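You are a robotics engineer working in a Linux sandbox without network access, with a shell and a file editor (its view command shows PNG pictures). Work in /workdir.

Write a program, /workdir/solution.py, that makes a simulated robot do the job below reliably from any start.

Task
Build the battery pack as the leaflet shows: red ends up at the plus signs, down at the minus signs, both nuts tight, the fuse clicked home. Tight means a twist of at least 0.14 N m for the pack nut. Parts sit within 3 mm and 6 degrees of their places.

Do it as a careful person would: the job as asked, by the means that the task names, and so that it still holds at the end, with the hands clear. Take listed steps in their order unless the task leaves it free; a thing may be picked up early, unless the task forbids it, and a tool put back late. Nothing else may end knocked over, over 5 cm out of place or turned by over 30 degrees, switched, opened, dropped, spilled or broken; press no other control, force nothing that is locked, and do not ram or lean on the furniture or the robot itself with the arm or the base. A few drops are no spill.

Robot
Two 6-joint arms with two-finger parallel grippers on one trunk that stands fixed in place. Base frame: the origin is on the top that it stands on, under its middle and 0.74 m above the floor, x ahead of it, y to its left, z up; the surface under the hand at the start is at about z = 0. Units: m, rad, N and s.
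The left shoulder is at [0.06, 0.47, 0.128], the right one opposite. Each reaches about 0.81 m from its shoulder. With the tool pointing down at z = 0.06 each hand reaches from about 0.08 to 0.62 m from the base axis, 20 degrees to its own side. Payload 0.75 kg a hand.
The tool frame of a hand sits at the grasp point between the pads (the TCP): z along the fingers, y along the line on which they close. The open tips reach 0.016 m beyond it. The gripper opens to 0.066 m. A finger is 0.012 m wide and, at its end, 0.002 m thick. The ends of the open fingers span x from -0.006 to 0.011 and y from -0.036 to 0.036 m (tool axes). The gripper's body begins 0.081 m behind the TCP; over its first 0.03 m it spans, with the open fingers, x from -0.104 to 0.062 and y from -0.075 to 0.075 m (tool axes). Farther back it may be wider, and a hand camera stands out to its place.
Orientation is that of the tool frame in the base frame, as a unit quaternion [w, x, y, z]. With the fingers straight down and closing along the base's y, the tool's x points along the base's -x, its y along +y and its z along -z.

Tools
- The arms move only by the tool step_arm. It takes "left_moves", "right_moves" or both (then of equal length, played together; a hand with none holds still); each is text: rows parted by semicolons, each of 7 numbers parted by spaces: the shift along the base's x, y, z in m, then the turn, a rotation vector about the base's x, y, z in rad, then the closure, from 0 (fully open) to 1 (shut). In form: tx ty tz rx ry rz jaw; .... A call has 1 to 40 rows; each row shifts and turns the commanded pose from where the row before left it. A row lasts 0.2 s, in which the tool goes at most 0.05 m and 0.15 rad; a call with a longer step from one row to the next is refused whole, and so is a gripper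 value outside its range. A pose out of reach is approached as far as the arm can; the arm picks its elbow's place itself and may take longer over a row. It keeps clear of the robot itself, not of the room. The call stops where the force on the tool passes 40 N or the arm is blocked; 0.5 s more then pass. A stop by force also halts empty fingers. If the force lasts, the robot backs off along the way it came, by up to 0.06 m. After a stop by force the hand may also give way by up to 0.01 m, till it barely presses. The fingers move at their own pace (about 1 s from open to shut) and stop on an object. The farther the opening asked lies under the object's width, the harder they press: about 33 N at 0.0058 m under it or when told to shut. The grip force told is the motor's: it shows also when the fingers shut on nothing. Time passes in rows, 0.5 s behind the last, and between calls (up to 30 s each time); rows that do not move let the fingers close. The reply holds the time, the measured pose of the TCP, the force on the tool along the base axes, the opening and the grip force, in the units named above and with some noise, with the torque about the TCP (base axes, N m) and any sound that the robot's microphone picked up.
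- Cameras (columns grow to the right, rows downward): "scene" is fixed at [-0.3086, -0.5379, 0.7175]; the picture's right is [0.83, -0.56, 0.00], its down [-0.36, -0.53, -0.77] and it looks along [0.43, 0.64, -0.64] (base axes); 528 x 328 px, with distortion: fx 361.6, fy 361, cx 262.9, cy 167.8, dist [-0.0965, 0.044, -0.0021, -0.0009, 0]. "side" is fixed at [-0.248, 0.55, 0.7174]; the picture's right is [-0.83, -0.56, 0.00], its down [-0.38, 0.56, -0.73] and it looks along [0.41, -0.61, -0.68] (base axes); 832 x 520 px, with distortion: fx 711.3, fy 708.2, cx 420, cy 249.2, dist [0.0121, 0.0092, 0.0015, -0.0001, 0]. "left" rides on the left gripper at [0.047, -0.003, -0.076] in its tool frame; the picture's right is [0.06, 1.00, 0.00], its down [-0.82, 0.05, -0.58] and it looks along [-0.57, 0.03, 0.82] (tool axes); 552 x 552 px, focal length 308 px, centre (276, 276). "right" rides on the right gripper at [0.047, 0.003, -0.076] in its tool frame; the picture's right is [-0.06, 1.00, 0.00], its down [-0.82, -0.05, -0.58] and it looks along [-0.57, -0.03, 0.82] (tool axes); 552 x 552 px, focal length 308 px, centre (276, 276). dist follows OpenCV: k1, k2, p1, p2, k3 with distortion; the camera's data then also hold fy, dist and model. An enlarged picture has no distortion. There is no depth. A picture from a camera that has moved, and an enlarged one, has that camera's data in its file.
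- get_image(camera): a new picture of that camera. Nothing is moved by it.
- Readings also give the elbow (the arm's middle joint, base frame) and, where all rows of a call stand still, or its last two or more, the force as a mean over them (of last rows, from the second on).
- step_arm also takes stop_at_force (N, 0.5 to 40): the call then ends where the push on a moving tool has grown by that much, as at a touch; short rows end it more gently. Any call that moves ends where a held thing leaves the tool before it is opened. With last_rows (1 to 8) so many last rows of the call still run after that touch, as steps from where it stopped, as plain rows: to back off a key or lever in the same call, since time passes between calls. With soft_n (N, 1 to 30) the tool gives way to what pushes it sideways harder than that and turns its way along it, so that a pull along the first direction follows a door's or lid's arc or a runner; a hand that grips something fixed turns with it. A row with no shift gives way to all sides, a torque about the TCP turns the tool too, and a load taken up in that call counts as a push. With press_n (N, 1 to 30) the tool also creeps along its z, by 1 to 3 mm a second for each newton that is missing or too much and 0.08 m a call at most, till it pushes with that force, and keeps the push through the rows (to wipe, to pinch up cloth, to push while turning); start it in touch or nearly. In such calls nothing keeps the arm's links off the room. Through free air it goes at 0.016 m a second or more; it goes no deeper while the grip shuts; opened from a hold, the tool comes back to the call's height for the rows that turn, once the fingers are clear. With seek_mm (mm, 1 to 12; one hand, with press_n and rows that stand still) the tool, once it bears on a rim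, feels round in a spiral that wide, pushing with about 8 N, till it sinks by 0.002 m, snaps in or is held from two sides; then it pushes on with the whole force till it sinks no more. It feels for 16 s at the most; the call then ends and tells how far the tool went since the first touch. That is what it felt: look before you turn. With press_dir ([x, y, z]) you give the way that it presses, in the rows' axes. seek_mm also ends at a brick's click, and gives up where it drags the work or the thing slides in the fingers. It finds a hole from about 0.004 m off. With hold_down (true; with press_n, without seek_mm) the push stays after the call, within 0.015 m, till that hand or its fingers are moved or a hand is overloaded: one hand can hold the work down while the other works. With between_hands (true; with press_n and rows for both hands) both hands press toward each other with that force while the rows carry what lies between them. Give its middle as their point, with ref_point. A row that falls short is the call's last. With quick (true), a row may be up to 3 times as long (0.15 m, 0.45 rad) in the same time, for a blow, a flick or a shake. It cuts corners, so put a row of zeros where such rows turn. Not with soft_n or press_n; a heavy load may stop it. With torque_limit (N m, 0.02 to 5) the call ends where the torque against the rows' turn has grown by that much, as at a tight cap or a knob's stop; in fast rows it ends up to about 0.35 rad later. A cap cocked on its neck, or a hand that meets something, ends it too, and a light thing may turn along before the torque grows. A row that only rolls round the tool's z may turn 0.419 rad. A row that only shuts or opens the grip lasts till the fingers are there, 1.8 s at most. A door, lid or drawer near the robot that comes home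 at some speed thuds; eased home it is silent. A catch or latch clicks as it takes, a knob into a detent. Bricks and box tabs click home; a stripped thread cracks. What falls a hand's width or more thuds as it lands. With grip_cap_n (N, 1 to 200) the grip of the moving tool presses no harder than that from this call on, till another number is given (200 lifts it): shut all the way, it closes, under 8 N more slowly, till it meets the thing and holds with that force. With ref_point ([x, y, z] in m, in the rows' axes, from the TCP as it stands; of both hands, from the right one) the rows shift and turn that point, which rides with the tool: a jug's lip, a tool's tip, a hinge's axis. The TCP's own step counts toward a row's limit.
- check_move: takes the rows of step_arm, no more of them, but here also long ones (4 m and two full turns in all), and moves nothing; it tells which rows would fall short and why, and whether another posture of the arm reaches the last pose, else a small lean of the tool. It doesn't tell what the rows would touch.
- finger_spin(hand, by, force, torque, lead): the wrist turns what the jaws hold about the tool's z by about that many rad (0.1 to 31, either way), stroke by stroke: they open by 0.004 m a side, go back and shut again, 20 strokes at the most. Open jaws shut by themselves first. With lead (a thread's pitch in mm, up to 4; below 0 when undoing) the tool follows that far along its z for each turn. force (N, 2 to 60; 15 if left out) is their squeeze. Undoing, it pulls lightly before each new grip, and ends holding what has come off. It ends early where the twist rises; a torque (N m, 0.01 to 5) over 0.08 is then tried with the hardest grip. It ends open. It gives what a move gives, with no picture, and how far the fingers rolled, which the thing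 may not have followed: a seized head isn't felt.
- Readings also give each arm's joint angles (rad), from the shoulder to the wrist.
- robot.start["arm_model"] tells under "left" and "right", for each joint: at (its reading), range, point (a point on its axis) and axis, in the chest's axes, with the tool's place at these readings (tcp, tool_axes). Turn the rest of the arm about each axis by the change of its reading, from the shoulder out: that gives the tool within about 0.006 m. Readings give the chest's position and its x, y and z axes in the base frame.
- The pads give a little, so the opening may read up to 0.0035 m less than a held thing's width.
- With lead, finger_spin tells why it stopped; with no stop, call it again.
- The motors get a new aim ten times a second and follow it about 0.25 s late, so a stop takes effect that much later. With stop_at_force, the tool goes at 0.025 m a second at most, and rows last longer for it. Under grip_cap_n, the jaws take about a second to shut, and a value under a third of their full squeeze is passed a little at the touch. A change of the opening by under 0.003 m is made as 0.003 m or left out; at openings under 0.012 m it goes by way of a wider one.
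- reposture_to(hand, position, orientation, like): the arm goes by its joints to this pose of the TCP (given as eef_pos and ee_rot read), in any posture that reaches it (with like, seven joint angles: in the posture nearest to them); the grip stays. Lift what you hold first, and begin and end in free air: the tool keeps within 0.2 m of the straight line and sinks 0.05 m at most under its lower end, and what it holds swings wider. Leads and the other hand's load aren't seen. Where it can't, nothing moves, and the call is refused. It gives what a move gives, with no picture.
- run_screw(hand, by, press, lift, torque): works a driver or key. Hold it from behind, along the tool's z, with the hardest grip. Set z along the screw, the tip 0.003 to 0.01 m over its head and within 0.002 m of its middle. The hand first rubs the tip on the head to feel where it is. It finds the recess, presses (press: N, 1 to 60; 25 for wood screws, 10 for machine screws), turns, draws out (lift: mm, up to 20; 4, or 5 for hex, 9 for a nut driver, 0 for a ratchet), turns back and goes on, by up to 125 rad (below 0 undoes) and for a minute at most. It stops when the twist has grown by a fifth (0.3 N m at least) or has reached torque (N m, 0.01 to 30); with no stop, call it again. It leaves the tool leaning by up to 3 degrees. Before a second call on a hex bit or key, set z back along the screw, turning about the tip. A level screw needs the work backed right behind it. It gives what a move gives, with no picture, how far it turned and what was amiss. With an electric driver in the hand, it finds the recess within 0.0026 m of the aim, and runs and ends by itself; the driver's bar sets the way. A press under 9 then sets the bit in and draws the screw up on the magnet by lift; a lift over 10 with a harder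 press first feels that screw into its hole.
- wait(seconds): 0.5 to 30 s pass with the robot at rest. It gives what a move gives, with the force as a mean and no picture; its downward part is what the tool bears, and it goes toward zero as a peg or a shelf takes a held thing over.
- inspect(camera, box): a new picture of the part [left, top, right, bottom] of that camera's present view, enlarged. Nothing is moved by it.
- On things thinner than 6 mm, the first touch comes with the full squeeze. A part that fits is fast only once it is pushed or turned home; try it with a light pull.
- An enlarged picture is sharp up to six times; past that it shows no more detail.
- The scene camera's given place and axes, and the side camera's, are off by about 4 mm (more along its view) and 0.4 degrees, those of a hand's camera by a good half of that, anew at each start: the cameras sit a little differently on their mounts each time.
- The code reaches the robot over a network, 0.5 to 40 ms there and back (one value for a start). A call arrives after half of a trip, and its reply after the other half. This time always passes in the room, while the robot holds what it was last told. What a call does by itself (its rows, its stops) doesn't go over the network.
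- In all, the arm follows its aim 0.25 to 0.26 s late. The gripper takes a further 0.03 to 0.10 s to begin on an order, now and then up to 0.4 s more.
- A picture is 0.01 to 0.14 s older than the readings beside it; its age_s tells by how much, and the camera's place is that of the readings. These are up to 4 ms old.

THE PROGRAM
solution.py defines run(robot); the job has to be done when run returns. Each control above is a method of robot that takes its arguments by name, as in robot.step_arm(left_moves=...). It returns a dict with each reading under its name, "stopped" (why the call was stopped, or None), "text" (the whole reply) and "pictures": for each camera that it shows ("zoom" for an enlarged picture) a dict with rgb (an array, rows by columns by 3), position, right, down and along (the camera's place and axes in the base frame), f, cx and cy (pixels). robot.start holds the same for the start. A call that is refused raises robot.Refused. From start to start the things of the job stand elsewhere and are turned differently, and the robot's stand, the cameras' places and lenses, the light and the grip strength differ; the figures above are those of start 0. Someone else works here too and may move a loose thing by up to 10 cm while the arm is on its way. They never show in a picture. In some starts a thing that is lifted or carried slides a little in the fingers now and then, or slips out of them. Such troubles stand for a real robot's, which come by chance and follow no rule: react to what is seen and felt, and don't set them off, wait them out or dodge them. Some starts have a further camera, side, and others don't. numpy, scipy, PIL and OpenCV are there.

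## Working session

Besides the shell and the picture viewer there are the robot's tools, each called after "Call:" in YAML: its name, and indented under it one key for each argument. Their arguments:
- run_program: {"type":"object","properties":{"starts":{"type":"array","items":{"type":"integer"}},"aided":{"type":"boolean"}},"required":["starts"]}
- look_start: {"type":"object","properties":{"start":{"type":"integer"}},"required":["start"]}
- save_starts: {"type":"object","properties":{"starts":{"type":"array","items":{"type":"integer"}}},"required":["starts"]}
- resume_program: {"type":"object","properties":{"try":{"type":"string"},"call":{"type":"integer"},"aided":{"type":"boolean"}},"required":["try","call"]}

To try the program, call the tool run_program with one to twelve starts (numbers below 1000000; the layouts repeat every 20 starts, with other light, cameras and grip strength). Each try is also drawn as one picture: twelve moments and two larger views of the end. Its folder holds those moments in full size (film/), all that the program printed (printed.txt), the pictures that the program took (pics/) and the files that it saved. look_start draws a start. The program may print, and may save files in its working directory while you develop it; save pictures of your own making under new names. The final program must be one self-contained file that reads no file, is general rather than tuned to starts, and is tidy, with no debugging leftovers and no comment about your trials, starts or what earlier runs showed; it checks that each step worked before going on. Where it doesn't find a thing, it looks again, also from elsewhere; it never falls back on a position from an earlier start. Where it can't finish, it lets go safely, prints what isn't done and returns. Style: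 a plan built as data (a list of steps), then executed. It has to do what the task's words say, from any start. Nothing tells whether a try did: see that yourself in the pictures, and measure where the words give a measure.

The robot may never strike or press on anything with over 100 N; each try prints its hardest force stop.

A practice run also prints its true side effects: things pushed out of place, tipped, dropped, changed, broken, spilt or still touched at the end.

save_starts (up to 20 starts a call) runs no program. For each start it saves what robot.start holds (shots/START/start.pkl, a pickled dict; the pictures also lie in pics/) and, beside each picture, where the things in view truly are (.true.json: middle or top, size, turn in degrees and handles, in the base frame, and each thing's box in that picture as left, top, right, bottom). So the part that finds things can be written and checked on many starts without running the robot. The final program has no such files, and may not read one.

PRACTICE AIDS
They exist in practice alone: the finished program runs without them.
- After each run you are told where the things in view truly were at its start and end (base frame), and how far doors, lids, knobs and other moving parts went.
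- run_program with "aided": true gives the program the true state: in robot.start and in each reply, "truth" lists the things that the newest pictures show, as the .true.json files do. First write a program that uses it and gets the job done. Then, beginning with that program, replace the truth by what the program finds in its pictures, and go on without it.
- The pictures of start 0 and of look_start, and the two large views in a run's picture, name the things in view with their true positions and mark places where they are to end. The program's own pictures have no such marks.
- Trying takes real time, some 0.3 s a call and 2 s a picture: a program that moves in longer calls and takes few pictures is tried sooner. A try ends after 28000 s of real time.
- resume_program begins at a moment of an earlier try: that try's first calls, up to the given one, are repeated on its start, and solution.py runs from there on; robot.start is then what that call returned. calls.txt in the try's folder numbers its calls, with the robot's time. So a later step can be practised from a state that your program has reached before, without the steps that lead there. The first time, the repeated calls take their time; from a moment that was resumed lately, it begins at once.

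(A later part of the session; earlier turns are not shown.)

```bash
cd /workdir/dev; cat src/j_job.py
```

```text
# ---------------------------------------------------------------- the job

CELL_SEATS = [Seat(CELL, (x, y, 42), np.eye(3) if is_plus(x, y) else OVER, 20, (0, 3, 6), 0.6, leeway=8) for x, y in SOCKETS]
PLATE_SEAT = Seat(PLATE, (0, 0, 78.3), depth=20.5, posts=POSTS)
BOARD_SEAT = Seat(BOARD, (0, 0, 82), depth=15, posts=POSTS)
NUT_SEATS = [Seat(NUT, (x, y, 95), depth=12, drops=(5.5,), posts=[(x, y)]) for x, y in POSTS]
FUSE_SEAT = Seat(FUSE, (0, -9, 104), depth=6.5, drops=(5.5,))

SPINNING = grasps_over_end(0, -1, 9, 20, 4, 0)
TWISTING = grasps_over_end(0, -1, 10, 20, 4, 2.5)
STEADYING = [Grasp((0, 0, -4), spin @ about_y(lean * DEG) @ -EZ, way * spin @ EY, 4.5, 20, 6)
             for spin in around(12) for lean in (40, 55) for way in (1, -1)]
LIGHT_HOLD = 0.0173
# One hand alone spins a nut only part of the way (rad), since a nut that meets the board drags the pack along.
LEAD, FREE_SPIN, WHOLE_SPIN, LONG_STROKE = 0.8 * MM / (2 * np.pi), 26, 46, 4.7
TWIST_IDLE, TWIST_NEEDED, TWIST_AIMED, WRIST_FRICTION = 0.055, 0.14, 0.2, 0.035
# Twisting ends after so many strokes over such a twist; in the end the fingers slip on the nut.
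TWISTS_ENOUGH = ((1, TWIST_AIMED), (3, 0.175), (7, TWIST_NEEDED), (16, TWIST_IDLE))


class Job(Handler):
    """The steps of the leaflet."""

    def __init__(self, robot):
        super().__init__(robot)
        self.spun, self.clicked = dict.fromkeys(NUT_SEATS, 0.0), False

    def prepare(self):
        self.survey(CELL, PLATE, BOARD, FUSE)

    def awkwardness(self, T, hemmed=()):
        """How far the holder would be from where both arms work well, and from leaving room round hemmed things."""
        posts = apply(T, [(x * MM, y * MM, 0) for x, y in POSTS])
        spans = [norm((post - arm.chain.shoulder)[:2]) for post in posts for arm in self.arms]
        gaps = [np.linalg.norm(apply(T, HOLDER.shape.corners)[:, :2] - thing.pose[:2, 3], axis=1).min() for thing in hemmed]
        return max(0.0, max(spans) - 0.53, 0.14 - posts[:, 0].min()) + 2 * max(0.0, 0.08 - min(gaps, default=1))

    def place_holder(self, tolerance=0.0, hemmed=()):
        """Set the holder where both hands reach all of it."""
        holder = self.holder
        if self.awkwardness(holder.pose, hemmed) <= tolerance:
            return
        spots = [flat(x, y, 0, yaw_of(holder.pose) + turn * DEG) for x in np.arange(0.13, 0.32, 0.01)
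                 for y in np.arange(-0.1, 0.1, 0.01) for turn in range(-90, 91, 15)]
        spots.sort(key=lambda T: 10 * self.awkwardness(T, hemmed) + norm(gap_between(holder.pose, T) * (1, 1, 1, 0, 0, 0.06)))
        picks = self.picks([holder])
        for T in spots:
            if self.scene.distance(apply(raised(T, 0.005), HOLDER.skin), [holder]).min() < 0.004:
                continue
            for _, _, arm, grasp in picks:
                if all(arm.chain.solve(backed(T @ grasp.pose, back)) is not None for back in (0, grasp.stand_off + 0.015)) \
                        and self.room(arm, T @ grasp.pose, grasp.opening, [holder]) > 0:
                    trace("holder to", T[:2, 3] / MM, yaw_of(T) / DEG, "from", holder.pose[:2, 3] / MM, yaw_of(holder.pose) / DEG)  #dev
                    self.pick(holder, arm, grasp)
                    return self.set_down(arm, T)
        raise Trouble("there is no room for the holder")

    def reaches(self, arm, T, grasps, roll=0.0):
        """The grasps of a thing at T that an arm reaches, with its wrist best at this roll: (cost, grasp), the best first."""
        ways = []
        for grasp in grasps:
            qs = [arm.chain.solve(backed(T @ grasp.pose, back)) for back in (0, STAND_OFF)]
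            if all(q is not None for q in qs):
                ways.append((arm.chain.strain(qs[1]) + 0.2 * (abs(qs[1][3]) + abs(arm.chain.sign * qs[1][5] + roll)) + self.whim(), grasp))
        return sorted(ways, key=lambda way: way[0])

    def nut_in(self, seat):
        """The nut in a seat, as far down its post as it has been spun."""
        nut = Thing(NUT)
        nut.pose = raised(self.holder.pose @ seat.pose, max(0.0, 0.005 - LEAD * self.spun[seat]))
        return nut

    def centre_on(self, arm, nut, grasp):
        """Look at a nut between the open fingers, and bring them evenly round it again."""
        self.sight(arm, nut, reach=0.005)
        goal = pose(apply(nut.pose, grasp.pose[:3, 3]), swing(arm.tool[:3, 2], -EZ) @ arm.tool[:3, :3])
        self.settle(arm, goal, (0, 0, TIP), within((0.8, 0.8, 1.2), (1.5, 1.5, 5)), 3)

    def spin(self, arm, nut, grasp, stroke, step):
        """One stroke on a nut with a light hold, which ends where the twist grows; tells how far it went."""
        start, tool = arm.rolled, arm.tool
        stopped = self.roll(arm, LIGHT_HOLD, stroke, step, torque_limit=0.07)
        turned = arm.rolled - start if stopped else stroke
        if stopped:
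            self.set_jaw(arm, 0.04)
            self.straight(arm, raised(arm.tool, STAND_OFF))
            self.travel(arm, raised(tool, STAND_OFF), grasp.opening, make_way=False)
            self.move_in(arm, nut, grasp)
        else:
            self.roll(arm, grasp.opening, -stroke)
            self.centre_on(arm, nut, grasp)
        trace("  stroke", turned, stopped and stopped[:70], (nut.pose[2, 3] - 0.095) / MM, truly(self, "nut", "holder"))  #dev
        return turned

    def run_down(self, seat):
        """Spin a nut most of the way down its post."""
        nut = self.nut_in(seat)
        ways = [(cost, arm, grasp) for arm in self.arms for cost, grasp in self.reaches(arm, nut.pose, SPINNING, -LONG_STROKE / 2)]
        if not ways:
            raise Trouble("the nut is out of reach")
        _, arm, grasp = min(ways, key=lambda way: way[0] + 10 * norm((way[1].tool - nut.pose)[:3, 3]))
        self.rest(self.other(arm))
        self.travel(arm, backed(nut.pose @ grasp.pose, STAND_OFF), grasp.opening)
        self.move_in(arm, nut, grasp)
        top, before = nut.pose[2, 3], self.spun[seat]
        for _ in range(10):
            if self.spun[seat] < FREE_SPIN:
                self.spun[seat] += self.spin(arm, nut, grasp, LONG_STROKE / 2 - arm.rolled, 0.4)
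        self.straight(arm, raised(arm.tool, STAND_OFF))
        if top - nut.pose[2, 3] < LEAD * (self.spun[seat] - before) - 0.0027:
            self.spun[seat] = before
            raise Trouble("the nut does not run down")
        self.look_at_pack(arm)

    def twosome(self, nut, held):
        """Which hand turns a nut, how and by what stroke, and how the other one steadies the pack by the nut that is held."""
        holds = {arm: [(cost, hold) for cost, hold in self.reaches(arm, held, STEADYING)
                       if all(self.room(arm, backed(held @ hold.pose, back), hold.opening) > 0 for back in (0, STAND_OFF))]
                 for arm in self.arms}
        for stroke, least in ((2.0, 0.025), (2.0, 0.012), (1.2, 0.012), (0.7, 0.012), (0.7, TRAVEL_ROOM)):
            swept = [flat(0, 0, -back, turn) for back in (0, STAND_OFF) for turn in np.linspace(0, stroke, 5)]
            ways = [(cost + extra, arm, grasp, hold) for arm in self.arms
                    for cost, grasp in self.reaches(arm, nut, TWISTING, -stroke / 2)
                    if stroke - arm.chain.sign * arm.chain.solve(nut @ grasp.pose)[5] < HIGHEST[5] - 0.15
                    for extra, hold in holds[self.other(arm)]]
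            for _, arm, grasp, hold in sorted(ways, key=lambda way: way[0]):
                helper, turning = Hand.at(hold.opening).shape, Hand.at(grasp.opening).skin[::3]
                if all(helper.distance(apply(inv(held @ hold.pose) @ nut @ grasp.pose @ T, turning)).min() > least for T in swept):
                    trace("  twosome", stroke, least, arm.side, arm.chain.solve(nut @ grasp.pose) / DEG, self.other(arm).chain.solve(held @ hold.pose) / DEG)  #dev
                    return arm, grasp, stroke, hold
        raise Trouble("the hands do not both reach the pack")

    def twist(self, arm, grasp):
        """One short, hard stroke on a nut; tells the highest twist (N m) that it took, as a mean of three readings."""
        self.set_jaw(arm, 0)
        if not self.holds(arm, grasp):
            raise Trouble("the fingers missed the nut")
        start, felt = arm.tool, []
        for _ in range(7):
            self.roll(arm, 0, 0.09, 0.05)
            felt.append(-arm.tool[:3, 2] @ self.reply[arm.side + "_torque"] - WRIST_FRICTION)
            strayed = norm((arm.tool - start)[:2, 3])
            trace("   twist", arm.rolled / DEG, "lag", -arm.chain.sign * (arm.aimed - arm.read)[5] / DEG, "T", felt[-1], "strayed", strayed / MM, arm.width, self.reply[arm.side + "_grasp_force"])  #dev
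            if len(felt) > 2 and (np.mean(felt[-3:]) > TWIST_AIMED or strayed > 0.003):
                break
        self.roll(arm, grasp.opening, gap_between(arm.tool, start)[3:] @ start[:3, 2])
        return np.convolve(felt, np.ones(3) / 3, "valid").max()

    def tighten(self, seat, other_seat):
        """Turn a nut till it is tight, while the other hand keeps the pack from turning along."""
        nut, held = self.nut_in(seat), self.nut_in(other_seat)
        arm, grasp, stroke, hold = self.twosome(nut.pose, held.pose)
        helper = self.other(arm)
        self.travel(helper, backed(held.pose @ hold.pose, STAND_OFF), hold.opening)
        self.move_in(helper, held, hold)
        self.set_jaw(helper, LIGHT_HOLD)
        self.travel(arm, backed(nut.pose @ grasp.pose, STAND_OFF), grasp.opening, make_way=False)
        self.move_in(arm, nut, grasp)
        twists, idle = [], self.spun[seat] < WHOLE_SPIN
        for _ in range(40):
            if idle:
                turned = self.spin(arm, nut, grasp, stroke, 0.25)
                self.spun[seat] += turned
                idle = turned == stroke and self.spun[seat] < WHOLE_SPIN
                continue
            twists.append(self.twist(arm, grasp))
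            trace("  twists", np.array(twists), truly(self, "nut", "holder"))  #dev
            self.spun[seat] = WHOLE_SPIN if twists[-1] > 2 * TWIST_IDLE else self.spun[seat]
            if any(sum(twist > least for twist in twists) >= count for count, least in TWISTS_ENOUGH):
                break
            self.centre_on(arm, nut, grasp)
            idle = max(twists) < TWIST_IDLE
        self.straight(arm, raised(arm.tool, STAND_OFF))
        self.set_jaw(helper, hold.opening)
        self.straight(helper, backed(helper.tool, STAND_OFF))
        self.rest(helper)
        self.look_at_pack(arm)
        if max(twists, default=0) < TWIST_NEEDED:
            raise Trouble("the nut does not get tight")

    def push_in(self, seat):
        """Bring the fuse and press it into its socket till it clicks."""
        if self.clicked and self.is_in(seat):
            return
        arm = self.fetch(seat)
        for probe in PROBES - PROBES[0]:
            goal, _ = self.line_up(arm, seat)
            self.enter(arm, goal, seat, probe)
            trace(truly(self, "fuse", "holder"))  #dev
            self.clicked = self.press(arm, range(15, 51, 4)) or arm.tool[2, 3] < goal[2, 3] + 0.002
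            if self.clicked:
                self.view(arm); trace(truly(self, "fuse", "holder"))  #dev
                return self.leave(arm, seat)
            self.straight(arm, self.clear_over(arm, arm.tool))
        raise Trouble("the fuse does not click home")

    def finish(self):
        for arm in self.arms:
            self.rest(arm)

    def withdraw(self):
        """Let go of whatever is not being carried, and take both hands out of the way."""
        for arm in self.arms:
            if arm.load is self.other(arm).load:
                arm.load = None
            if not arm.load:
                self.set_jaw(arm, min(OPENING, arm.width + 0.012))
        for arm in self.arms:
            ways = [backed(arm.tool, STAND_OFF), raised(arm.tool, STAND_OFF), shifted(arm.tool, STAND_OFF * (EX + EZ))]
            for goal in ways if arm.tool[2, 3] < 0.22 else ():
                with contextlib.suppress(Blocked):
                    self.straight(arm, goal)
                    break
        self.finish()

    def recover(self):
        """Get ready to try a step again: see where everything is now, and give up a grip that has failed twice."""
        self.withdraw()
        if self.scene.floor > 0:
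            return
        self.survey()
        for arm in self.arms:
            if arm.load and (self.mishaps % 2 == 0 or arm.load.kind is not self.wanted):
                self.put_aside(arm)
        wanted = self.scene.found(self.wanted)
        hemmed = wanted if self.mishaps > 1 and not self.picks(wanted) else ()
        if (hemmed or self.mishaps % 2) and not any(arm.load for arm in self.arms):
            self.place_holder(0.012, hemmed)

    def carry_out(self, words, step, *details):
        """Try a step till it works; tells whether it did."""
        self.wanted = details[0].kind if details else None
        for self.mishaps in range(TRIES):
            try:
                if self.mishaps:
                    self.recover()
                step(self, *details)
                return True
            except Exception as trouble:
                print(f"Trouble while trying to {words}: {trouble}.")
                if not isinstance(trouble, Trouble): import traceback; trace(traceback.format_exc())  #dev
                trace("TROUBLE", trouble)  #dev
                pickle.dump(_LOG, open("log.pkl", "wb"))  #dev
        return False

    def give_up(self):
        """Put down what is held and take the hands away, as far as that goes."""
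        for step in (self.withdraw, *(lambda arm=arm: arm.load and self.put_aside(arm) for arm in self.arms), self.finish):
            try:
                step()
            except Exception as trouble:
                print(f"Trouble while giving up: {trouble}.")


TRIES = 10
PLAN = [("calibrate the arms", Job.calibrate), ("find the parts", Job.prepare), ("set the holder", Job.place_holder),
        *[("put in a cell", Job.slide_in, seat) for seat in CELL_SEATS],
        ("put on the contact plate", Job.slide_in, PLATE_SEAT), ("put on the board", Job.slide_in, BOARD_SEAT),
        *[step for seat in NUT_SEATS for step in (("put on a nut", Job.slide_in, seat), ("run a nut down", Job.run_down, seat))],
        ("tighten the second nut", Job.tighten, *NUT_SEATS[::-1]), ("tighten the first nut", Job.tighten, *NUT_SEATS),
        ("push in the fuse", Job.push_in, FUSE_SEAT), ("take the hands away", Job.finish)]


def run(robot):
    job = Job(robot)
    job, first = resumed(robot)  #dev
    for number, step in enumerate(PLAN):
        if number < first or LAST and number >= LAST: continue  #dev
        checkpoint(job, number, step[0])  #dev
        if not job.carry_out(*step):
            job.give_up()
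            print("Not done: " + "; ".join(words for words, *_ in PLAN[number:]) + ".")
            return
    checkpoint(job, number + 1, "end")  #dev
    print("The pack is built.")
```

```bash
cd /workdir/dev; cat src/c_fit.py; cat src/b_shape.py
```

```text
# ---------------------------------------------------------------- fitting shapes to pictures

class View:
    """A picture with its camera's pose; cover lists (shape, pose) of things that may be in the way."""

    def __init__(self, picture, camera, cover=()):
        self.rgb = picture["rgb"].astype(np.float32)
        self.f, self.centre = picture["f"], np.array([picture["cx"], picture["cy"]]) - 0.5
        self.camera, self.cover = camera, list(cover)
        self.size = np.array(self.rgb.shape[1::-1])
        self.blurs, self.masks = {}, {}

    def behind(self, cover):
        """The same picture with more things in the way."""
        view = copy.copy(self)
        view.cover = self.cover + list(cover)
        return view

    def blurred(self, width):
        if width not in self.blurs:
            self.blurs[width] = cv2.GaussianBlur(self.rgb, (0, 0), width)
        return self.blurs[width]

    def mask(self, first, last, least):
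        """One where the hue is between first and last, with the least saturation, and zero elsewhere."""
        if (first, last) not in self.masks:
            hue, saturation, value = cv2.split(cv2.cvtColor(self.blurred(0.6) / 255, cv2.COLOR_RGB2HSV))
            self.masks[first, last] = np.float32(((hue - first) % 360 < last - first) & (saturation > least) & (value > 0.12))
        return self.masks[first, last]

    def project(self, points):
        local = apply(inv(self.camera), points)
        return self.centre + self.f * local[..., :2] / np.maximum(local[..., 2:], 1e-3)

    def scale(self, point):
        """Pixels to the metre at a point."""
        return self.f / max(apply(inv(self.camera), point)[2], 0.03)

    def on_level(self, pixels, z):
        pixels = (np.asarray(pixels, float) - self.centre) / self.f
        ray = np.concatenate([pixels, np.ones(pixels.shape[:-1] + (1,))], axis=-1) @ self.camera[:3, :3].T
        return self.camera[:3, 3] + ray * (z - self.camera[2, 3]) / np.minimum(ray[..., 2:], -1e-3)

    def shows(self, points):
        """Which of the points are in the picture and not behind its cover."""
        pixels = self.project(points)
        shown = np.all((pixels > 3) & (pixels < self.size - 4), axis=1)
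        for shape, T in self.cover:
            back = inv(T)
            shown &= ~shape.hides(apply(back, points), apply(back, self.camera[:3, 3]))
        return shown

    def sample(self, pixels, blur=0.6):
        pixels = np.asarray(pixels, np.float32)
        return cv2.remap(self.blurred(blur), pixels[..., 0], pixels[..., 1], cv2.INTER_LINEAR,
                         borderMode=cv2.BORDER_REPLICATE)

    def outline(self, shape, T):
        """The shape's visible edge points: in its own frame, in the picture, outward normals, paints."""
        rows = shape.edges(apply(inv(T), self.camera[:3, 3]))
        rows = rows[self.shows(apply(T, rows[:, :3]))]
        pixels, ahead, inside = (self.project(apply(T, rows[:, :3] + 1e-4 * step))
                                 for step in (0, rows[:, 3:6], rows[:, 6:9]))
        normals = (ahead - pixels)[:, ::-1] * (1, -1)
        normals /= np.maximum(np.linalg.norm(normals, axis=1, keepdims=True), 1e-9)
        normals *= np.where(np.sum(normals * (inside - pixels), axis=1) > 0, -1, 1)[:, None]
        return rows[:, :3], pixels, normals, rows[:, 9:]

    def exposure(self, shape, T):
        """The share of the shape's edges that this picture would show."""
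        rows = shape.edges(apply(inv(T), self.camera[:3, 3]))
        return float(np.mean(self.shows(apply(T, rows[:, :3])))) if len(rows) else 0.0


def contrast(step, paints):
    """How well colour steps (inside less outside; points by tries by rgb) agree with the paints."""
    plain = 0.4 * np.sqrt(np.einsum("ntc,ntc->nt", step, step))
    return np.where(np.any(paints, axis=1)[:, None], (step @ paints[:, :, None].astype(np.float32))[..., 0], plain)


def find_edges(view, shape, T, reach):
    """For each visible edge point, how far out along its normal the edge is seen (pixels), or nan."""
    points, pixels, normals, paints = view.outline(shape, T)
    if not len(points):
        return points, pixels, normals, np.zeros(0)
    offsets = np.arange(-reach - 1, reach + 1.01, 0.5)
    profile = view.sample(pixels[:, None] + offsets[None, :, None] * normals[:, None])
    score, offsets = contrast(profile[:, :-4] - profile[:, 4:], paints), offsets[2:-2]
    peaks = (score[:, 1:-1] >= score[:, :-2]) & (score[:, 1:-1] > score[:, 2:]) & (score[:, 1:-1] > 9)
    liking = peaks * np.sqrt(np.abs(score[:, 1:-1])) * np.exp(-0.5 * (offsets[1:-1] / reach) ** 2)
    best, rows = liking.argmax(1) + 1, np.arange(len(points))
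    before, top, after = (score[rows, best + k] for k in (-1, 0, 1))
    found = offsets[best] + 0.25 * (before - after) / np.minimum(before - 2 * top + after, -1e-6)
    return points, pixels, normals, np.where(peaks.any(1), found, np.nan)


def snap(view, shape, guesses, reach, across=EZ):
    """Slide each guessed pose by up to reach, square to across, to where its edges match; the best come first."""
    flats = swing(EZ, across)[:, :2].T
    span = reach * view.scale(guesses[0][:3, 3])
    steps = int(np.clip(span / 1.5, 2, 14))
    slides = np.array([pair for pair in itertools.product(range(-steps, steps + 1), repeat=2)
                       if np.hypot(*pair) <= steps]) @ flats * reach / steps
    stride = round(max(1.5, span / steps) * 2) / 2
    ranked = []
    for T in guesses:
        points, _, normals, paints = view.outline(shape, T)
        if len(points) < 12:
            continue
        some = slice(None, None, max(1, len(points) // 120))
        pixels, out = view.project(apply(T, points[some])[:, None] + slides), stride * normals[some, None]
        step = view.sample(pixels - out, 0.6 * stride) - view.sample(pixels + out, 0.6 * stride)
        score = np.clip(contrast(step, paints[some]), -10, 35).mean(0) * len(points) / (len(points) + 15)
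        score *= 1 - 0.15 * np.sum(slides ** 2, axis=1) / reach ** 2
        ranked.append((score.max(), shifted(T, slides[score.argmax()])))
    return [T for _, T in sorted(ranked, key=lambda pair: -pair[0])]


class Fit:
    """A fitted pose, the share and number of edge points that agree, and what they tell (information)."""

    def __init__(self, T, share=0.0, count=0, information=np.zeros((6, 6))):
        self.pose, self.share, self.count, self.information = T, share, count, information

    @property
    def merit(self):
        return self.share * self.count / (self.count + 8)

    @property
    def evidence(self):
        return self.share * self.count


def best_of(fits):
    return max(fits, key=lambda found: found.merit, default=Fit(np.eye(4)))


def fit(view, shape, T, spread, prior=None, reaches=(6, 4, 3, 2, 2), axes=np.eye(3)):
    """Fit the shape's pose; spread is how far it may be from prior, along (mm) and about (degrees) the axes."""
    prior = T if prior is None else prior
    to_axes = np.kron(np.eye(2), axes.T @ prior[:3, :3]) / (np.array(spread) * np.repeat([MM, DEG], 3))[:, None]
    stiffness = to_axes.T @ to_axes
    for reach in reaches:
        points, pixels, normals, gaps = find_edges(view, shape, T, reach)
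        total, seen = len(gaps), np.isfinite(gaps)
        if seen.sum() < 8:
            return Fit(T)
        points, pixels, normals, gaps = points[seen], pixels[seen], normals[seen], gaps[seen]
        moved = points + 1e-6 * np.concatenate([np.eye(3)[:, None] + 0 * points, np.cross(np.eye(3)[:, None], points)])
        slopes = 1e6 * np.sum((view.project(apply(T, moved)) - pixels) * normals, axis=2).T
        away, step = six_of(inv(prior) @ T), np.zeros(6)
        for scale in np.geomspace(reach, max(0.7, reach / 4), 5):
            weights = 1 / (1 + ((gaps - slopes @ step) / scale) ** 2) ** 2
            information = slopes.T @ (weights[:, None] * slopes)
            step = np.linalg.solve(information + stiffness, slopes.T @ (weights * gaps) - stiffness @ away)
        T = T @ nudge(step)
    agree = int(np.sum(np.abs(gaps - slopes @ step) < max(1.0, 0.25 * MM * view.scale(T[:3, 3]))))
    return Fit(T, agree / total, agree, information)


def polish(view, shape, found, spread, prior, tilts):
    """Try the fit again from poses tilted by each of these angles, since a steep view tells little of the tilt."""
    for tilt in tilts:
        middle = pose(apply(found.pose, shape.middle * (1, 1, 0.6)))
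        turns = [pose(matrix=rot(tilt * DEG * np.array([np.cos(way), np.sin(way), 0]))) for way in np.arange(6) * 60 * DEG]
        found = best_of([found] + [fit(view, shape, middle @ turn @ inv(middle) @ found.pose, spread, prior, (5, 3, 2, 2))
                                   for turn in turns])
    return found
# ---------------------------------------------------------------- shapes: their edges, what they hide, their room

# A paint is a mix of red, green and blue that is higher on a surface than around it.
RED = (1.0, -0.6, -0.45)
GREEN = (-0.7, 1.0, -0.6)
BLUE = (-0.6, -0.5, 1.0)
ORANGE = (1.0, -0.1, -0.9)
YELLOW = (0.5, 0.3, -0.9)
RED_RIM = (1.0, -0.3, -0.3)
BLUE_RIM = (-0.4, 0.0, 1.0)
DARK = (-0.2, -0.5, -0.2)
WHITE = (0.5, -0.2, 0.3)
NOT_BLUE = (0.6, 0.4, -0.9)
NOT_GREEN = (0.7, -1.0, 0.15)
ANY = (0.0, 0.0, 0.0)
NO_EDGE = np.zeros((0, 12))


def minus(paint):
    return tuple(-c for c in paint)


def straight_edge(a, b, inward, paint, gap):
    """Rows of point, tangent, inward direction and paint."""
    a, b = np.array(a, float), np.array(b, float)
    count = max(1, int(round(norm(b - a) / gap)))
    points = a + np.outer((np.arange(count) + 0.5) / count, b - a)
    return np.hstack([points, np.tile(np.r_[unit(b - a), inward, paint], (count, 1))])


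def round_edge(x, y, z, radius, paint, gap):
    count = max(12, int(round(2 * np.pi * radius / gap)))
    turn = (np.arange(count) + 0.5) * 2 * np.pi / count
    out = np.c_[np.cos(turn), np.sin(turn), np.zeros(count)]
    return np.hstack([out * radius + (x, y, z), np.cross(EZ, out), -out, np.tile(paint, (count, 1))])


class Mark:
    """Edges without a body: they show wherever nothing hides them, and only to an eye that they face squarely enough."""

    solid = False

    def __init__(self, rows, facing=None, squarely=0.2):
        self.rows, self.facing, self.squarely = rows, facing, squarely

    def edges(self, eye):
        faces = self.facing is None or unit(eye - self.rows[0, :3]) @ self.facing > self.squarely
        return self.rows if faces else NO_EDGE


class Solid:
    """The convex hull of some corners (mm). Without foot, the edges that it stands on, in its shadow, are left out."""

    solid = True

    def __init__(self, corners, paint=None, gap=3.0, foot=True):
        hull = ConvexHull(np.array(corners) * MM)
        self.corners, self.triangles = hull.points, hull.points[hull.simplices]
        self.faces = np.unique(hull.equations.round(9), axis=0)
        rims = [np.zeros((0, 18))]
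        for i, j in ((i, j) for i, near in enumerate(hull.neighbors) for j in near if paint and i < j):
            one, other = hull.equations[[i, j], :3]
            if norm(one - other) > 1e-6 and (foot or one[2] + other[2] > -1e-6):
                ends = hull.points[np.intersect1d(hull.simplices[i], hull.simplices[j])]
                rows = straight_edge(*ends, -one - other, paint, gap * MM)
                rims.append(np.hstack([rows, np.tile(np.r_[one, other], (len(rows), 1))]))
        self.rims = np.vstack(rims)

    def edges(self, eye):
        one, other = (np.sum((eye - self.rims[:, :3]) * self.rims[:, k:k + 3], axis=1) > 0 for k in (12, 15))
        return self.rims[one != other, :12]

    def hides(self, points, eye):
        height = points @ self.faces[:, :3].T + self.faces[:, 3] + 1e-4
        rate = (eye - points) @ self.faces[:, :3].T
        cross = -height / np.where(np.abs(rate) < 1e-12, 1e-12, rate)
        return np.where(rate < 0, cross, 0).max(1) < np.where(rate >= 0, cross, 1).min(1)

    def distance(self, points):
        return (points @ self.faces[:, :3].T + self.faces[:, 3]).max(1)

    def skin(self, gap):
        points = []
        for triangle in self.triangles:
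            count = int(np.linalg.norm(triangle - np.roll(triangle, 1, axis=0), axis=1).max() / gap) + 1
            shares = [(i, j, count - i - j) for i in range(count + 1) for j in range(count + 1 - i)]
            points.append(np.array(shares) @ triangle / count)
        points = np.vstack([self.corners, *points])
        return points[np.unique((points / gap).round(), axis=0, return_index=True)[1]]


class Rod:
    """A cylinder along the part's z (mm); ends names the ends whose outline shows."""

    solid = True

    def __init__(self, x, y, zs, radius, paint=None, ends=(0, 1), gap=2.0):
        self.at, self.zs, self.radius = np.array([x, y]) * MM, np.array(zs) * MM, radius * MM
        self.paint, self.ends, self.gap = paint, ends, gap * MM
        self.corners = np.array(list(itertools.product((x - radius, x + radius), (y - radius, y + radius), zs))) * MM

    def edges(self, eye):
        if self.paint is None:
            return NO_EDGE
        rows, to_eye = [NO_EDGE], eye[:2] - self.at
        if norm(to_eye) > 1.3 * self.radius:
            for side in (-1, 1):
                turn = np.arctan2(to_eye[1], to_eye[0]) + side * np.arccos(self.radius / norm(to_eye))
                out = np.array([np.cos(turn), np.sin(turn)])
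                ends = [np.r_[self.at + self.radius * out, z] for z in self.zs]
                rows.append(straight_edge(*ends, np.r_[-out, 0], self.paint, self.gap))
        for end in self.ends:
            ring = round_edge(*self.at, self.zs[end], self.radius, self.paint, self.gap)
            wall_shows = np.sum((ring[:, :3] - eye) * ring[:, 6:9], axis=1) > 0
            face_shows = (eye[2] - self.zs[end]) * (2 * end - 1) > 0
            ring[:, 8] = 1 - 2 * end
            rows.append(ring[wall_shows != face_shows])
        return np.vstack(rows)

    def hides(self, points, eye):
        way, off = eye - points, points[:, :2] - self.at
        way[np.abs(way) < 1e-9] = 1e-9
        a, b = np.sum(way[:, :2] ** 2, axis=1), np.sum(way[:, :2] * off, axis=1)
        root = b * b - a * (np.sum(off ** 2, axis=1) - (self.radius - 1e-4) ** 2)
        half = np.sqrt(np.maximum(root, 0))
        z0, z1 = (self.zs[0] + 1e-4 - points[:, 2]) / way[:, 2], (self.zs[1] - 1e-4 - points[:, 2]) / way[:, 2]
        enter = np.maximum.reduce([(-b - half) / a, np.minimum(z0, z1), np.zeros(len(a))])
        leave = np.minimum.reduce([(-b + half) / a, np.maximum(z0, z1), np.ones(len(a))])
        return (root > 0) & (enter < leave)

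    def distance(self, points):
        out = np.linalg.norm(points[:, :2] - self.at, axis=1) - self.radius
        return np.maximum.reduce([out, self.zs[0] - points[:, 2], points[:, 2] - self.zs[1]])

    def skin(self, gap):
        levels = np.linspace(*self.zs, int(np.ptp(self.zs) / gap) + 2)
        return np.vstack([round_edge(*self.at, z, self.radius, ANY, gap)[:, :3] for z in levels])


def box(xs, ys, zs, *look, **more):
    return Solid(list(itertools.product(xs, ys, zs)), *look, **more)


def bevelled(xs, ys, zs, bevel, *look, **more):
    spans = np.array([xs, ys, zs], float)
    return Solid([corner for axis in np.eye(3)
                  for corner in itertools.product(*(spans + np.outer(1 - axis, (bevel, -bevel))))], *look, **more)


def disc(x, y, z, radius, paint, gap=2.0, facing=None):
    return Mark(round_edge(x * MM, y * MM, z * MM, radius * MM, paint, gap * MM), facing)


def band(z, radius, paint):
    """A border round a cylinder, with the paint above it."""
    rows = round_edge(0, 0, z * MM, radius * MM, paint, 1.5 * MM)
    rows[:, 6:9] = EZ
    return Mark(rows)


def polygon(corners, paint, gap, *facing):
    corners = np.array(corners) * MM
    return Mark(np.vstack([straight_edge(a, b, unit(corners.mean(0) - (a + b) / 2), paint, gap * MM)
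                           for a, b in zip(corners, np.roll(corners, -1, axis=0))]), *facing)


def patch(xs, ys, z, paint, gap=2.0):
    return polygon([(xs[0], ys[0], z), (xs[1], ys[0], z), (xs[1], ys[1], z), (xs[0], ys[1], z)], paint, gap)


class Shape:
    """Pieces in one frame."""

    def __init__(self, *pieces):
        self.pieces, self.solids = pieces, [piece for piece in pieces if piece.solid]
        self.corners = np.vstack([piece.corners for piece in self.solids] or [np.zeros(3)])
        self.middle = (self.corners.min(0) + self.corners.max(0)) / 2
        self.radius = np.linalg.norm(self.corners - self.middle, axis=1).max()

    def edges(self, eye):
        rows = np.vstack([piece.edges(eye) for piece in self.pieces])
        return rows[~self.hides(rows[:, :3], eye)]

    def hides(self, points, eye):
        hidden, way = np.zeros(len(points), bool), points - eye
        off = np.linalg.norm(np.cross(way, self.middle - eye), axis=1)
        near = np.flatnonzero(off <= self.radius * np.linalg.norm(way, axis=1))
        for piece in self.solids if len(near) else ():
            hidden[near] |= piece.hides(points[near], eye)
        return hidden

    def distance(self, points):
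        """How far each point is from the shape, at the least."""
        distance = np.linalg.norm(points - self.middle, axis=1) - self.radius
        near = np.flatnonzero(distance < 0.03)
        if len(near):
            distance[near] = np.min([piece.distance(points[near]) for piece in self.solids], axis=0)
        return distance

    def skin(self, gap):
        return np.vstack([piece.skin(gap) for piece in self.solids])


class Placed:
    """A shape as a piece of another one; unless it is shown, it only hides things and takes room."""

    solid = True

    def __init__(self, shape, T, shown):
        self.shape, self.pose, self.back, self.shown = shape, T, inv(T), shown
        self.corners = apply(T, shape.corners)

    def edges(self, eye):
        if not self.shown:
            return NO_EDGE
        rows, turn = self.shape.edges(apply(self.back, eye)), self.back[:3, :3]
        return np.hstack([apply(self.pose, rows[:, :3]), rows[:, 3:6] @ turn, rows[:, 6:9] @ turn, rows[:, 9:]])

    def hides(self, points, eye):
        return self.shape.hides(apply(self.back, points), apply(self.back, eye))

    def distance(self, points):
        return self.shape.distance(apply(self.back, points))
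```

```bash
cd /workdir/dev; cat src/d_body.py; sed -n 1,270p src/e_arm.py
```

```text
# ---------------------------------------------------------------- the robot's body

JOINTS = [0, 1, 3, 4, 5, 6]
LOWEST = np.array([-3.0, -1.75, 0.1, -2.88, 0.33, -2.88])
HIGHEST = np.array([3.0, 1.16, 3.04, 2.88, 2.05, 2.88])
UPPER_ARM, FOREARM, HAND = np.array([0.05955, 0, 0.3]), 0.3, 0.1997
TRUNK_FOOT, TRUNK_WAY = np.array([0, 0, 0.11]), unit(np.array([-0.3, 0, 0.39]))
OPENING = 0.066
TIP = 0.016
PAD_MIDDLE = 0.0034
STAND_OFF = 0.04
MOUNTS = {"left": nudge([0.047, -0.003, -0.076, -0.49044, -0.46129, 1.45982]),
          "right": nudge([0.047, 0.003, -0.076, -0.46907, -0.49763, 1.57467])}


def about_y(angle):
    c, s = np.cos(angle), np.sin(angle)
    return np.array([[c, 0, s], [0, 1, 0], [-s, 0, c]])


def about_z(angle):
    c, s = np.cos(angle), np.sin(angle)
    return np.array([[c, -s, 0], [s, c, 0], [0, 0, 1]])


class Chain:
    """Kinematics of one arm: waist, shoulder, elbow, forearm roll, wrist pitch, wrist roll."""

    def __init__(self, side):
        self.sign = 1 if side == "left" else -1
        self.shoulder = np.array([0.06, 0.47 * self.sign, 0.128])

    def frames(self, q):
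        """The tool's pose, and a point on each joint's axis with that axis."""
        upper = about_z(-self.sign * q[0]) @ about_y(q[1])
        fore = upper @ about_y(q[2])
        hand = fore @ about_z(-self.sign * q[3]) @ about_y(q[4])
        elbow = self.shoulder + upper @ UPPER_ARM
        wrist = elbow + FOREARM * fore[:, 2]
        points = np.array([self.shoulder, self.shoulder, elbow, wrist, wrist, wrist])
        axes = np.array([-self.sign * EZ, upper[:, 1], upper[:, 1], -self.sign * fore[:, 2], hand[:, 1],
                         -self.sign * hand[:, 2]])
        return pose(wrist + HAND * hand[:, 2], hand @ about_z(-self.sign * q[5])), points, axes

    def tool(self, q):
        return self.frames(q)[0]

    def jacobian(self, q, point=(0, 0, 0)):
        T, points, axes = self.frames(q)
        return np.vstack([np.cross(axes, apply(T, point) - points).T, axes.T])

    def solve(self, T):
        """The joint angles for this pose, with the elbow up and the wrist bent forward, or None."""
        wrist = T[:3, 3] - HAND * T[:3, 2] - self.shoulder
        upper, bend = norm(UPPER_ARM), np.arctan2(UPPER_ARM[0], UPPER_ARM[2])
        cosine = (wrist @ wrist - upper ** 2 - FOREARM ** 2) / (2 * upper * FOREARM)
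        if abs(cosine) > 0.96:
            return None
        heading, fold = np.arctan2(wrist[1], wrist[0]), np.arccos(cosine)
        lift = np.arctan2(norm(wrist[:2]), wrist[2]) - np.arctan2(FOREARM * np.sin(fold), upper + FOREARM * cosine)
        rest = (about_z(heading) @ about_y(lift + fold)).T @ T[:3, :3]
        first, pitch = np.arctan2(rest[1, 2], rest[0, 2]), np.arccos(np.clip(rest[2, 2], -1, 1))
        last = yaw_of((about_z(first) @ about_y(pitch)).T @ rest)
        q = np.array([-self.sign * heading, lift - bend, fold + bend, -self.sign * first, pitch, -self.sign * last])
        return q if np.all((q > LOWEST) & (q < HIGHEST)) and (wrist[0] > 0.08 or self.clears_trunk(q)) else None

    def clears_trunk(self, q):
        """Tells if the forearm keeps its distance from the robot's own leaning trunk."""
        forearm = np.linspace(*self.frames(q)[1][2:4], 12)
        return np.linalg.norm(np.cross(forearm - TRUNK_FOOT, TRUNK_WAY), axis=1).min() > 0.115

    def gravity(self, q):
        """A rough measure of the weight's torque on each joint (N m)."""
        T, points, axes = self.frames(q)
        masses = ((0.7, (points[1] + points[2]) / 2, 2), (0.7, (points[2] + points[3]) / 2, 3),
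                  (0.7, apply(T, (0, 0, -0.12)), 6))
        return sum(np.sum(np.cross(at - points, -9.81 * mass * EZ) * axes, axis=1) * (np.arange(6) < carriers)
                   for mass, at, carriers in masses)

    def strain(self, q):
        """How awkward a posture is: it grows near the ends of the joints' ranges and of the arm's reach."""
        spare = np.minimum(q - LOWEST, HIGHEST - q)
        return float(np.sum(np.clip(1 - spare / 0.3, 0, 1) ** 2) + np.clip((1.2 - q[2]) / 0.5, 0, 2) ** 2)


def finger_corners(width):
    """The corners of the three lengths of each finger (mm, tool frame)."""
    levels = ((16, -2, 9, 0, 2.5), (-14, -13.5, 15, 2.7, 15.5), (-38, -19, 20, 5.5, 28), (-81, -25, 28, 7, 42))
    rings = [[(x, y, z) for x in (x0, x1) for y in (y0, y1)] for z, x0, x1, y0, y1 in levels]
    return [(np.array(a + b) + (0, width / MM / 2, 0)) * (1, side, 1)
            for side in (-1, 1) for a, b in zip(rings, rings[1:])]


PALM = [box((-40, 40), (-75, 75), (-120, -81)), box((-108, -40), (-24, 24), (-150, -81)),
        box((35, 65), (-15, 15), (-110, -68)), box((-40, 40), (-40, 40), (-230, -120))]


class Hand:
    """A hand at one opening: its shape, what its fingers hide, and its skin with the room that each point needs."""

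    made = {}

    def __init__(self, width):
        fingers = [Solid(corners) for corners in finger_corners(width)]
        self.shape = Shape(*fingers, *PALM)
        self.cover = Shape(*(Solid(c + 1.2 * np.sign(c - c.mean(0))) for c in finger_corners(width)))
        self.skin = np.vstack([piece.skin(gap * MM) for piece, gap in zip(self.shape.solids, (2.5, 5, 8) * 2 + (10,) * 4)])
        self.room = np.clip(0.08 * (0.006 - self.skin[:, 2]), 0, 0.008)

    @classmethod
    def at(cls, width):
        key = int(round(width / MM))
        if key not in cls.made:
            cls.made[key] = cls(key * MM)
        return cls.made[key]


def finger_edges(width):
    """The edges of the finger ends that a hand's camera sees against whatever lies behind."""
    rows = []
    for side in (-1, 1):
        near, far, back, outer, root = ((x * MM, side * (width / 2 + y * MM), z * MM) for x, y, z in (
            (8.4, 0, 16), (-1.5, 0, 16), (-12.7, 3.2, -14), (8.4, 2.06, 16), (14.4, 14.9, -14)))
        rows += [straight_edge(near, far, -EZ, DARK, 0.7 * MM), straight_edge(far, back, EX + side * EY, DARK, 1.5 * MM),
                 straight_edge(outer, root, -EX - EZ, DARK, 1.5 * MM)]
    return Shape(Mark(np.vstack(rows)))
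# ---------------------------------------------------------------- moving the arms

FAST, STEADY, SLOW = (0.036, 0.13), (0.016, 0.08), (0.004, 0.03)
STILL = np.array([0.015, 0.02, 0.03, 0.04, 0.04, 0.08]) * DEG
# A joint trails its aim by its friction, which grows with the weight that it bears, and sags under that weight.
FRICTION = np.array([0.11, 0.6, 0.58, 0.09, 0.21, 0.17]) * DEG
FRICTION_BY_WEIGHT = np.array([0, 0.095, -0.065, -0.052, 0.188, 0]) * DEG
SAG = np.array([0, -0.252, -0.115, -0.822, -0.4, 0]) * DEG
STIFFNESS = np.array([43, 265, 227, 10.4, 37, 10.4])
JOINT_SCATTER, AIM_SCATTER = np.full(6, 0.07 * DEG), np.r_[np.array([0.5, 0.5, 1.0]) * MM, [0.1 * DEG] * 3]
# A move that ends farther off than this (in variances) puts the known aim in doubt.
SURPRISING = 30


class Trouble(Exception):
    """Something did not go as planned."""


class Blocked(Trouble):
    """An arm has no way to where it is wanted."""


def told_camera(picture):
    axes = np.array([picture[name] for name in ("right", "down", "along")]).T
    return pose(picture["position"], Rotation.from_matrix(axes).as_matrix())


class Arm:
    """One arm. Its joints trail their aims, so each aim leads its joint; a Kalman filter keeps track of the aim."""

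    def __init__(self, robot, side):
        self.side, self.chain = side, Chain(side)
        self.offsets, self.mount, self.jaw = np.zeros(6), MOUNTS[side], 0.0
        self.load, self.grasp, self.grip = None, None, np.eye(4)
        lens = robot.start["pictures"][side]
        self.focus, self.centre, self.size = lens["f"], (lens["cx"], lens["cy"]), np.array(lens["rgb"].shape[1::-1])
        self.note(robot.start)
        self.told_mount = inv(self.chain.tool(self.read)) @ told_camera(lens)
        self.resync()

    def note(self, reply):
        w, x, y, z = reply[self.side + "_ee_rot"]
        self.read, self.width = np.array(reply[self.side + "_joint angles"])[JOINTS], reply[self.side + "_gripper_width"]
        self.locate(pose(reply[self.side + "_eef_pos"], Rotation.from_quat([x, y, z, w]).as_matrix()))

    def locate(self, told):
        """Refine the joints' readings by the tool's pose, which is told more finely."""
        trust = np.repeat([10.0, 0.7], 3)
        slopes = trust[:, None] * self.chain.jacobian(self.read)
        error = trust * gap_between(self.chain.tool(self.read), told)
        self.read = self.read + np.linalg.solve(slopes.T @ slopes + np.eye(6), slopes.T @ error)
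        if self.load:
            self.load.pose = self.tool @ self.grip

    def resync(self):
        """Take it that the aim just holds the arm where it stands, as it does after a call that the robot steered."""
        self.bias, self.ways = np.zeros(6), np.zeros(6)
        self.aimed = self.read + self.lead(self.joints, self.ways)
        self.aim = self.chain.tool(self.aimed)
        self.doubt = np.diag(np.r_[within((1.5, 1.5, 4), (0.5, 0.5, 0.5)), JOINT_SCATTER] ** 2)

    @property
    def joints(self):
        return self.read + self.offsets

    @property
    def tool(self):
        return self.chain.tool(self.joints)

    @property
    def camera(self):
        return self.tool @ self.mount

    @property
    def rolled(self):
        """The wrist's roll, counted in the way that tightens a nut."""
        return -self.chain.sign * self.read[5]

    def outlook(self, tool, cover):
        """A blank picture from this hand's camera at a tool pose, which tells what would be in sight."""
        blank = dict(rgb=np.zeros((*self.size[::-1], 1)), f=self.focus, cx=self.centre[0], cy=self.centre[1])
        return View(blank, tool @ self.mount, [(Hand.at(self.width).cover, tool), *cover])

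    def lead(self, q, ways):
        """How far the aims have to be ahead of joints that move in these ways."""
        weight = self.chain.gravity(q)
        return self.bias + SAG * weight + ways * (FRICTION + FRICTION_BY_WEIGHT * np.abs(weight))

    def line(self, goal, start=None):
        """Joint angles along the straight way to a pose, or None where it is out of reach."""
        path = [self.joints if start is None else start]
        here = self.chain.tool(path[0])
        way = gap_between(here, goal)
        count = int(max(norm(way[:3]) / 0.01, norm(way[3:]) / 0.08)) + 1
        for share in np.arange(1, count + 1) / count:
            q = self.chain.solve(between(here, goal, share))
            if q is None or np.abs(q - path[-1]).max() > 0.6:
                return None
            path.append(q)
        return path

    def sweep(self, goal, start=None):
        """Joint angles along the way to other joint angles."""
        start = self.joints if start is None else start
        return list(np.linspace(start, goal, int(np.abs(goal - start).max() / 0.05) + 2))

    def aims_for(self, path, pace):
        """One aim for each row, easing in and out, and the way in which each joint moves last."""
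        path, tools = np.array(path), [self.chain.tool(q) for q in path]
        steps = [gap_between(a, b) for a, b in zip(tools, tools[1:])]
        rows = np.r_[0, np.cumsum([max(norm(s[:3]) / pace[0], norm(s[3:]) / pace[1], 1e-9) for s in steps])]
        speeds = np.r_[0.5, np.ones(int(np.ceil(rows[-1] - 1.2))), 0.5, 0.2] if rows[-1] > 0.7 else np.array([2.0, 1.0])
        marks = np.r_[0, np.cumsum(speeds)] * rows[-1] / speeds.sum()
        stops = np.stack([np.interp(marks, rows, column) for column in path.T], axis=1)
        ways = np.sign(np.diff(stops, axis=0)) * (np.ptp(stops, axis=0) > STILL)
        return [q - self.offsets + self.lead(q, way) for q, way in zip(stops[1:], ways)], ways[-1]

    def rows_for(self, aims):
        rows = []
        for q in aims:
            goal = self.chain.tool(q)
            way = gap_between(self.aim, goal)
            for left in range(int(max(norm(way[:3]) / 0.048, norm(way[3:]) / 0.145)) + 1, 0, -1):
                step = np.round(gap_between(self.aim, goal) / left, 4)
                self.aim = pose(self.aim[:3, 3] + step[:3], rot(step[3:]) @ self.aim[:3, :3])
                rows.append(step)
            self.aimed = q
        return rows

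    def scatter(self):
        """The covariance of where the joints come to rest."""
        slopes = np.linalg.inv(self.chain.jacobian(self.aimed)) * AIM_SCATTER
        return slopes @ slopes.T + np.diag(JOINT_SCATTER ** 2)

    def learn(self, before, ways):
        """Correct what is known of the aim, and of each joint's own bias, by where a move in free air has ended."""
        fading, used = np.exp(-norm(self.read - before) / 0.4 - 0.05), ways * (self.read - before) > 0.04 * DEG
        keeps, fresh = np.r_[np.ones(6), [fading] * 6], np.r_[np.zeros(6), (1 - fading ** 2) * JOINT_SCATTER ** 2]
        self.bias, self.doubt = fading * self.bias, np.outer(keeps, keeps) * self.doubt + np.diag(fresh)
        to_base = np.block([[np.eye(3), np.zeros((3, 3))], [np.zeros((3, 3)), self.aim[:3, :3]]])
        slopes = np.hstack([np.linalg.solve(self.chain.jacobian(self.aimed), to_base), -np.eye(6)])[used]
        miss, scatter = (self.read + self.lead(self.joints, ways) - self.aimed)[used], self.scatter()[np.ix_(used, used)]
        if miss @ np.linalg.solve(slopes @ self.doubt @ slopes.T + scatter, miss) > SURPRISING:
            self.doubt[:6, :6] += np.diag(within((1, 1, 1.6), (0.2, 0.2, 0.2)) ** 2)
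        gain = self.doubt @ slopes.T @ np.linalg.inv(slopes @ self.doubt @ slopes.T + scatter)
        step = gain @ miss
        log_lag(self, before, ways)  #dev
        self.doubt -= gain @ slopes @ self.doubt
        self.aim = pose(self.aim[:3, 3] + step[:3], self.aim[:3, :3] @ rot(step[3:6]))
        self.bias += step[6:]

    def correction(self, goal, point, slack):
        """The step that brings a point of the tool to its place, with few joints moving and fewer turning round."""
        error = gap_between(self.tool @ pose(point), goal @ pose(point)) / slack
        slopes, scatter = self.chain.jacobian(self.joints, point) / slack[:, None], self.scatter()
        best = (np.inf, None)
        for used in map(np.array, itertools.product((0.0, 1.0), repeat=6)):
            some = slopes * used
            step = np.linalg.solve(some.T @ some + 25 * np.eye(6), some.T @ error)
            turning = np.diag((step * self.ways <= 0) * (0.15 * FRICTION) ** 2)
            cost = np.sum((error - some @ step) ** 2) + 0.6 * np.trace(some @ (scatter + turning) @ some.T)
            best = min(best, (cost, step), key=lambda pair: pair[0])
        return best[1]


class Body:
    """Both arms, and the calls that move them."""

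    def __init__(self, robot):
        self.robot, self.reply = robot, robot.start
        self.left, self.right = self.arms = Arm(robot, "left"), Arm(robot, "right")

    def other(self, arm):
        return self.right if arm is self.left else self.left

    def call(self, control, **arguments):
        try:
            self.reply = getattr(self.robot, control)(**arguments)
        except self.robot.Refused as refusal:
            raise Trouble(f"{control} was refused: {refusal}") from refusal
        for arm in self.arms:
            arm.note(self.reply)
        return self.reply

    def play(self, rows, **options):
        """Play rows (by arm) together; tells why they were stopped, if they were."""
        count = max(len(some) for some in rows.values())
        for first in range(0, count, 40):
            texts = {}
            for arm, some in rows.items():
                some = (list(some) + [np.zeros(6)] * count)[first:min(count, first + 40)]
                texts[arm.side + "_moves"] = ";".join(" ".join(f"{x:.4f}" for x in (*row, arm.jaw)) for row in some)
            reply = self.call("step_arm", **texts, **options)
            stopped = reply["stopped"] or "out of reach" * ("out of reach" in reply["text"])
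            for arm in rows if stopped else ():
                arm.resync()
            for arm in self.arms:
                if arm.load and (arm.width < 0.0015 or arm in rows and "left the tool" in stopped):
                    self.lose(arm)
            if stopped:
                return stopped
        return None

    def lose(self, arm):
        thing, arm.load = arm.load, None
        thing.sure = self.other(arm).load is thing
        thing.fallen = not thing.sure and thing.kind in LOOSE
        raise Trouble(f"the {thing} slipped out of the fingers")

    def follow(self, routes, pace=FAST, free=True):
        """Move arms along routes (paths of joint angles, one after another); free: they touch nothing at the end."""
        rows, ends = {}, {}
        for arm, route in routes.items():
            plans = [arm.aims_for(path, pace) for path in route]
            rows[arm] = arm.rows_for([aim for aims, _ in plans for aim in aims]) + [np.zeros(6)] * (2 if pace is FAST else 1)
            ends[arm] = route[-1][0] - arm.offsets, plans[-1][1]
            arm.ways = np.where(plans[-1][1], plans[-1][1], arm.ways)
        stopped = self.play(rows)
        if stopped:
            raise (Blocked if stopped == "out of reach" else Trouble)(f"a move was stopped: {stopped}")
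        for arm in routes if free else ():
            arm.learn(*ends[arm])

    def straight(self, arm, goal, pace=STEADY, free=True):
        path = arm.line(goal)
        if path is None:
            raise Blocked(f"the {arm.side} arm does not reach")
        self.follow({arm: [path]}, pace, free)

    def steer(self, arm, goal, point, slack, free=True):
        """One short step toward a pose; tells the shift and turn that a point of the tool then still lacks."""
        self.follow({arm: [[arm.joints, arm.joints + arm.correction(goal, point, slack)]]}, STEADY, free)
        error = gap_between(arm.tool @ pose(point), goal @ pose(point))
        trace("     steer", error * np.repeat([1e3, 57.3], 3))  #dev
        return error

    def settle(self, arm, goal, point, slack, tries):
        """Correct the pose in free air till a point of the tool is at its place, within slack."""
        error = gap_between(arm.tool @ pose(point), goal @ pose(point))
        for _ in range(tries):
            if norm(error / slack) < 1.25:
                break
            error = self.steer(arm, goal, point, slack)
            if norm(error[:3]) > 0.007:
                raise Trouble(f"the {arm.side} hand is held up")

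    def set_jaw(self, arm, width):
        self.roll(arm, width, 0)

    def roll(self, arm, width, angle, step=0.4, **options):
        """Bring the jaws to a width, then turn the hand about its own axis; tells why that was stopped, if it was."""
        arm.jaw, count = float(np.clip(1 - width / OPENING, 0, 1)), int(np.ceil(abs(angle) / step))
        row = np.r_[0, 0, 0, np.round(arm.aim[:3, 2] * angle / max(count, 1), 4)]
        arm.aim = pose(arm.aim[:3, 3], rot(row[3:] * count) @ arm.aim[:3, :3])
        arm.aimed = arm.aimed - np.r_[np.zeros(5), arm.chain.sign * angle]
        return self.play({arm: [np.zeros(6)] + [row] * count + [np.zeros(6)] * bool(count)}, **options)

    def press(self, arm, forces):
        """Push straight down with each force (N) in turn till something is heard, then ease off; tells if it was."""
        give = -arm.chain.jacobian(arm.joints, (0, 0, TIP))[2] / STIFFNESS
        start, heard = arm.read + arm.lead(arm.joints, np.zeros(6)), False
        for force in forces:
            stopped = self.play({arm: arm.rows_for(np.linspace(arm.aimed, start + force * give, 3)[1:]) + [np.zeros(6)] * 3})
            heard = any(sound in self.reply["text"] for sound in ("snap", "click"))
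            say(self, arm, "press", force, stopped)  #dev
            if stopped or heard or norm(self.reply[arm.side + "_force"]) > 38:
                break
        eased = arm.read + arm.lead(arm.joints, np.zeros(6)) + 6 * give
        self.play({arm: arm.rows_for(np.linspace(arm.aimed, eased, 4)[1:]) + [np.zeros(6)] * 2})
        say(self, arm, "eased")  #dev
```

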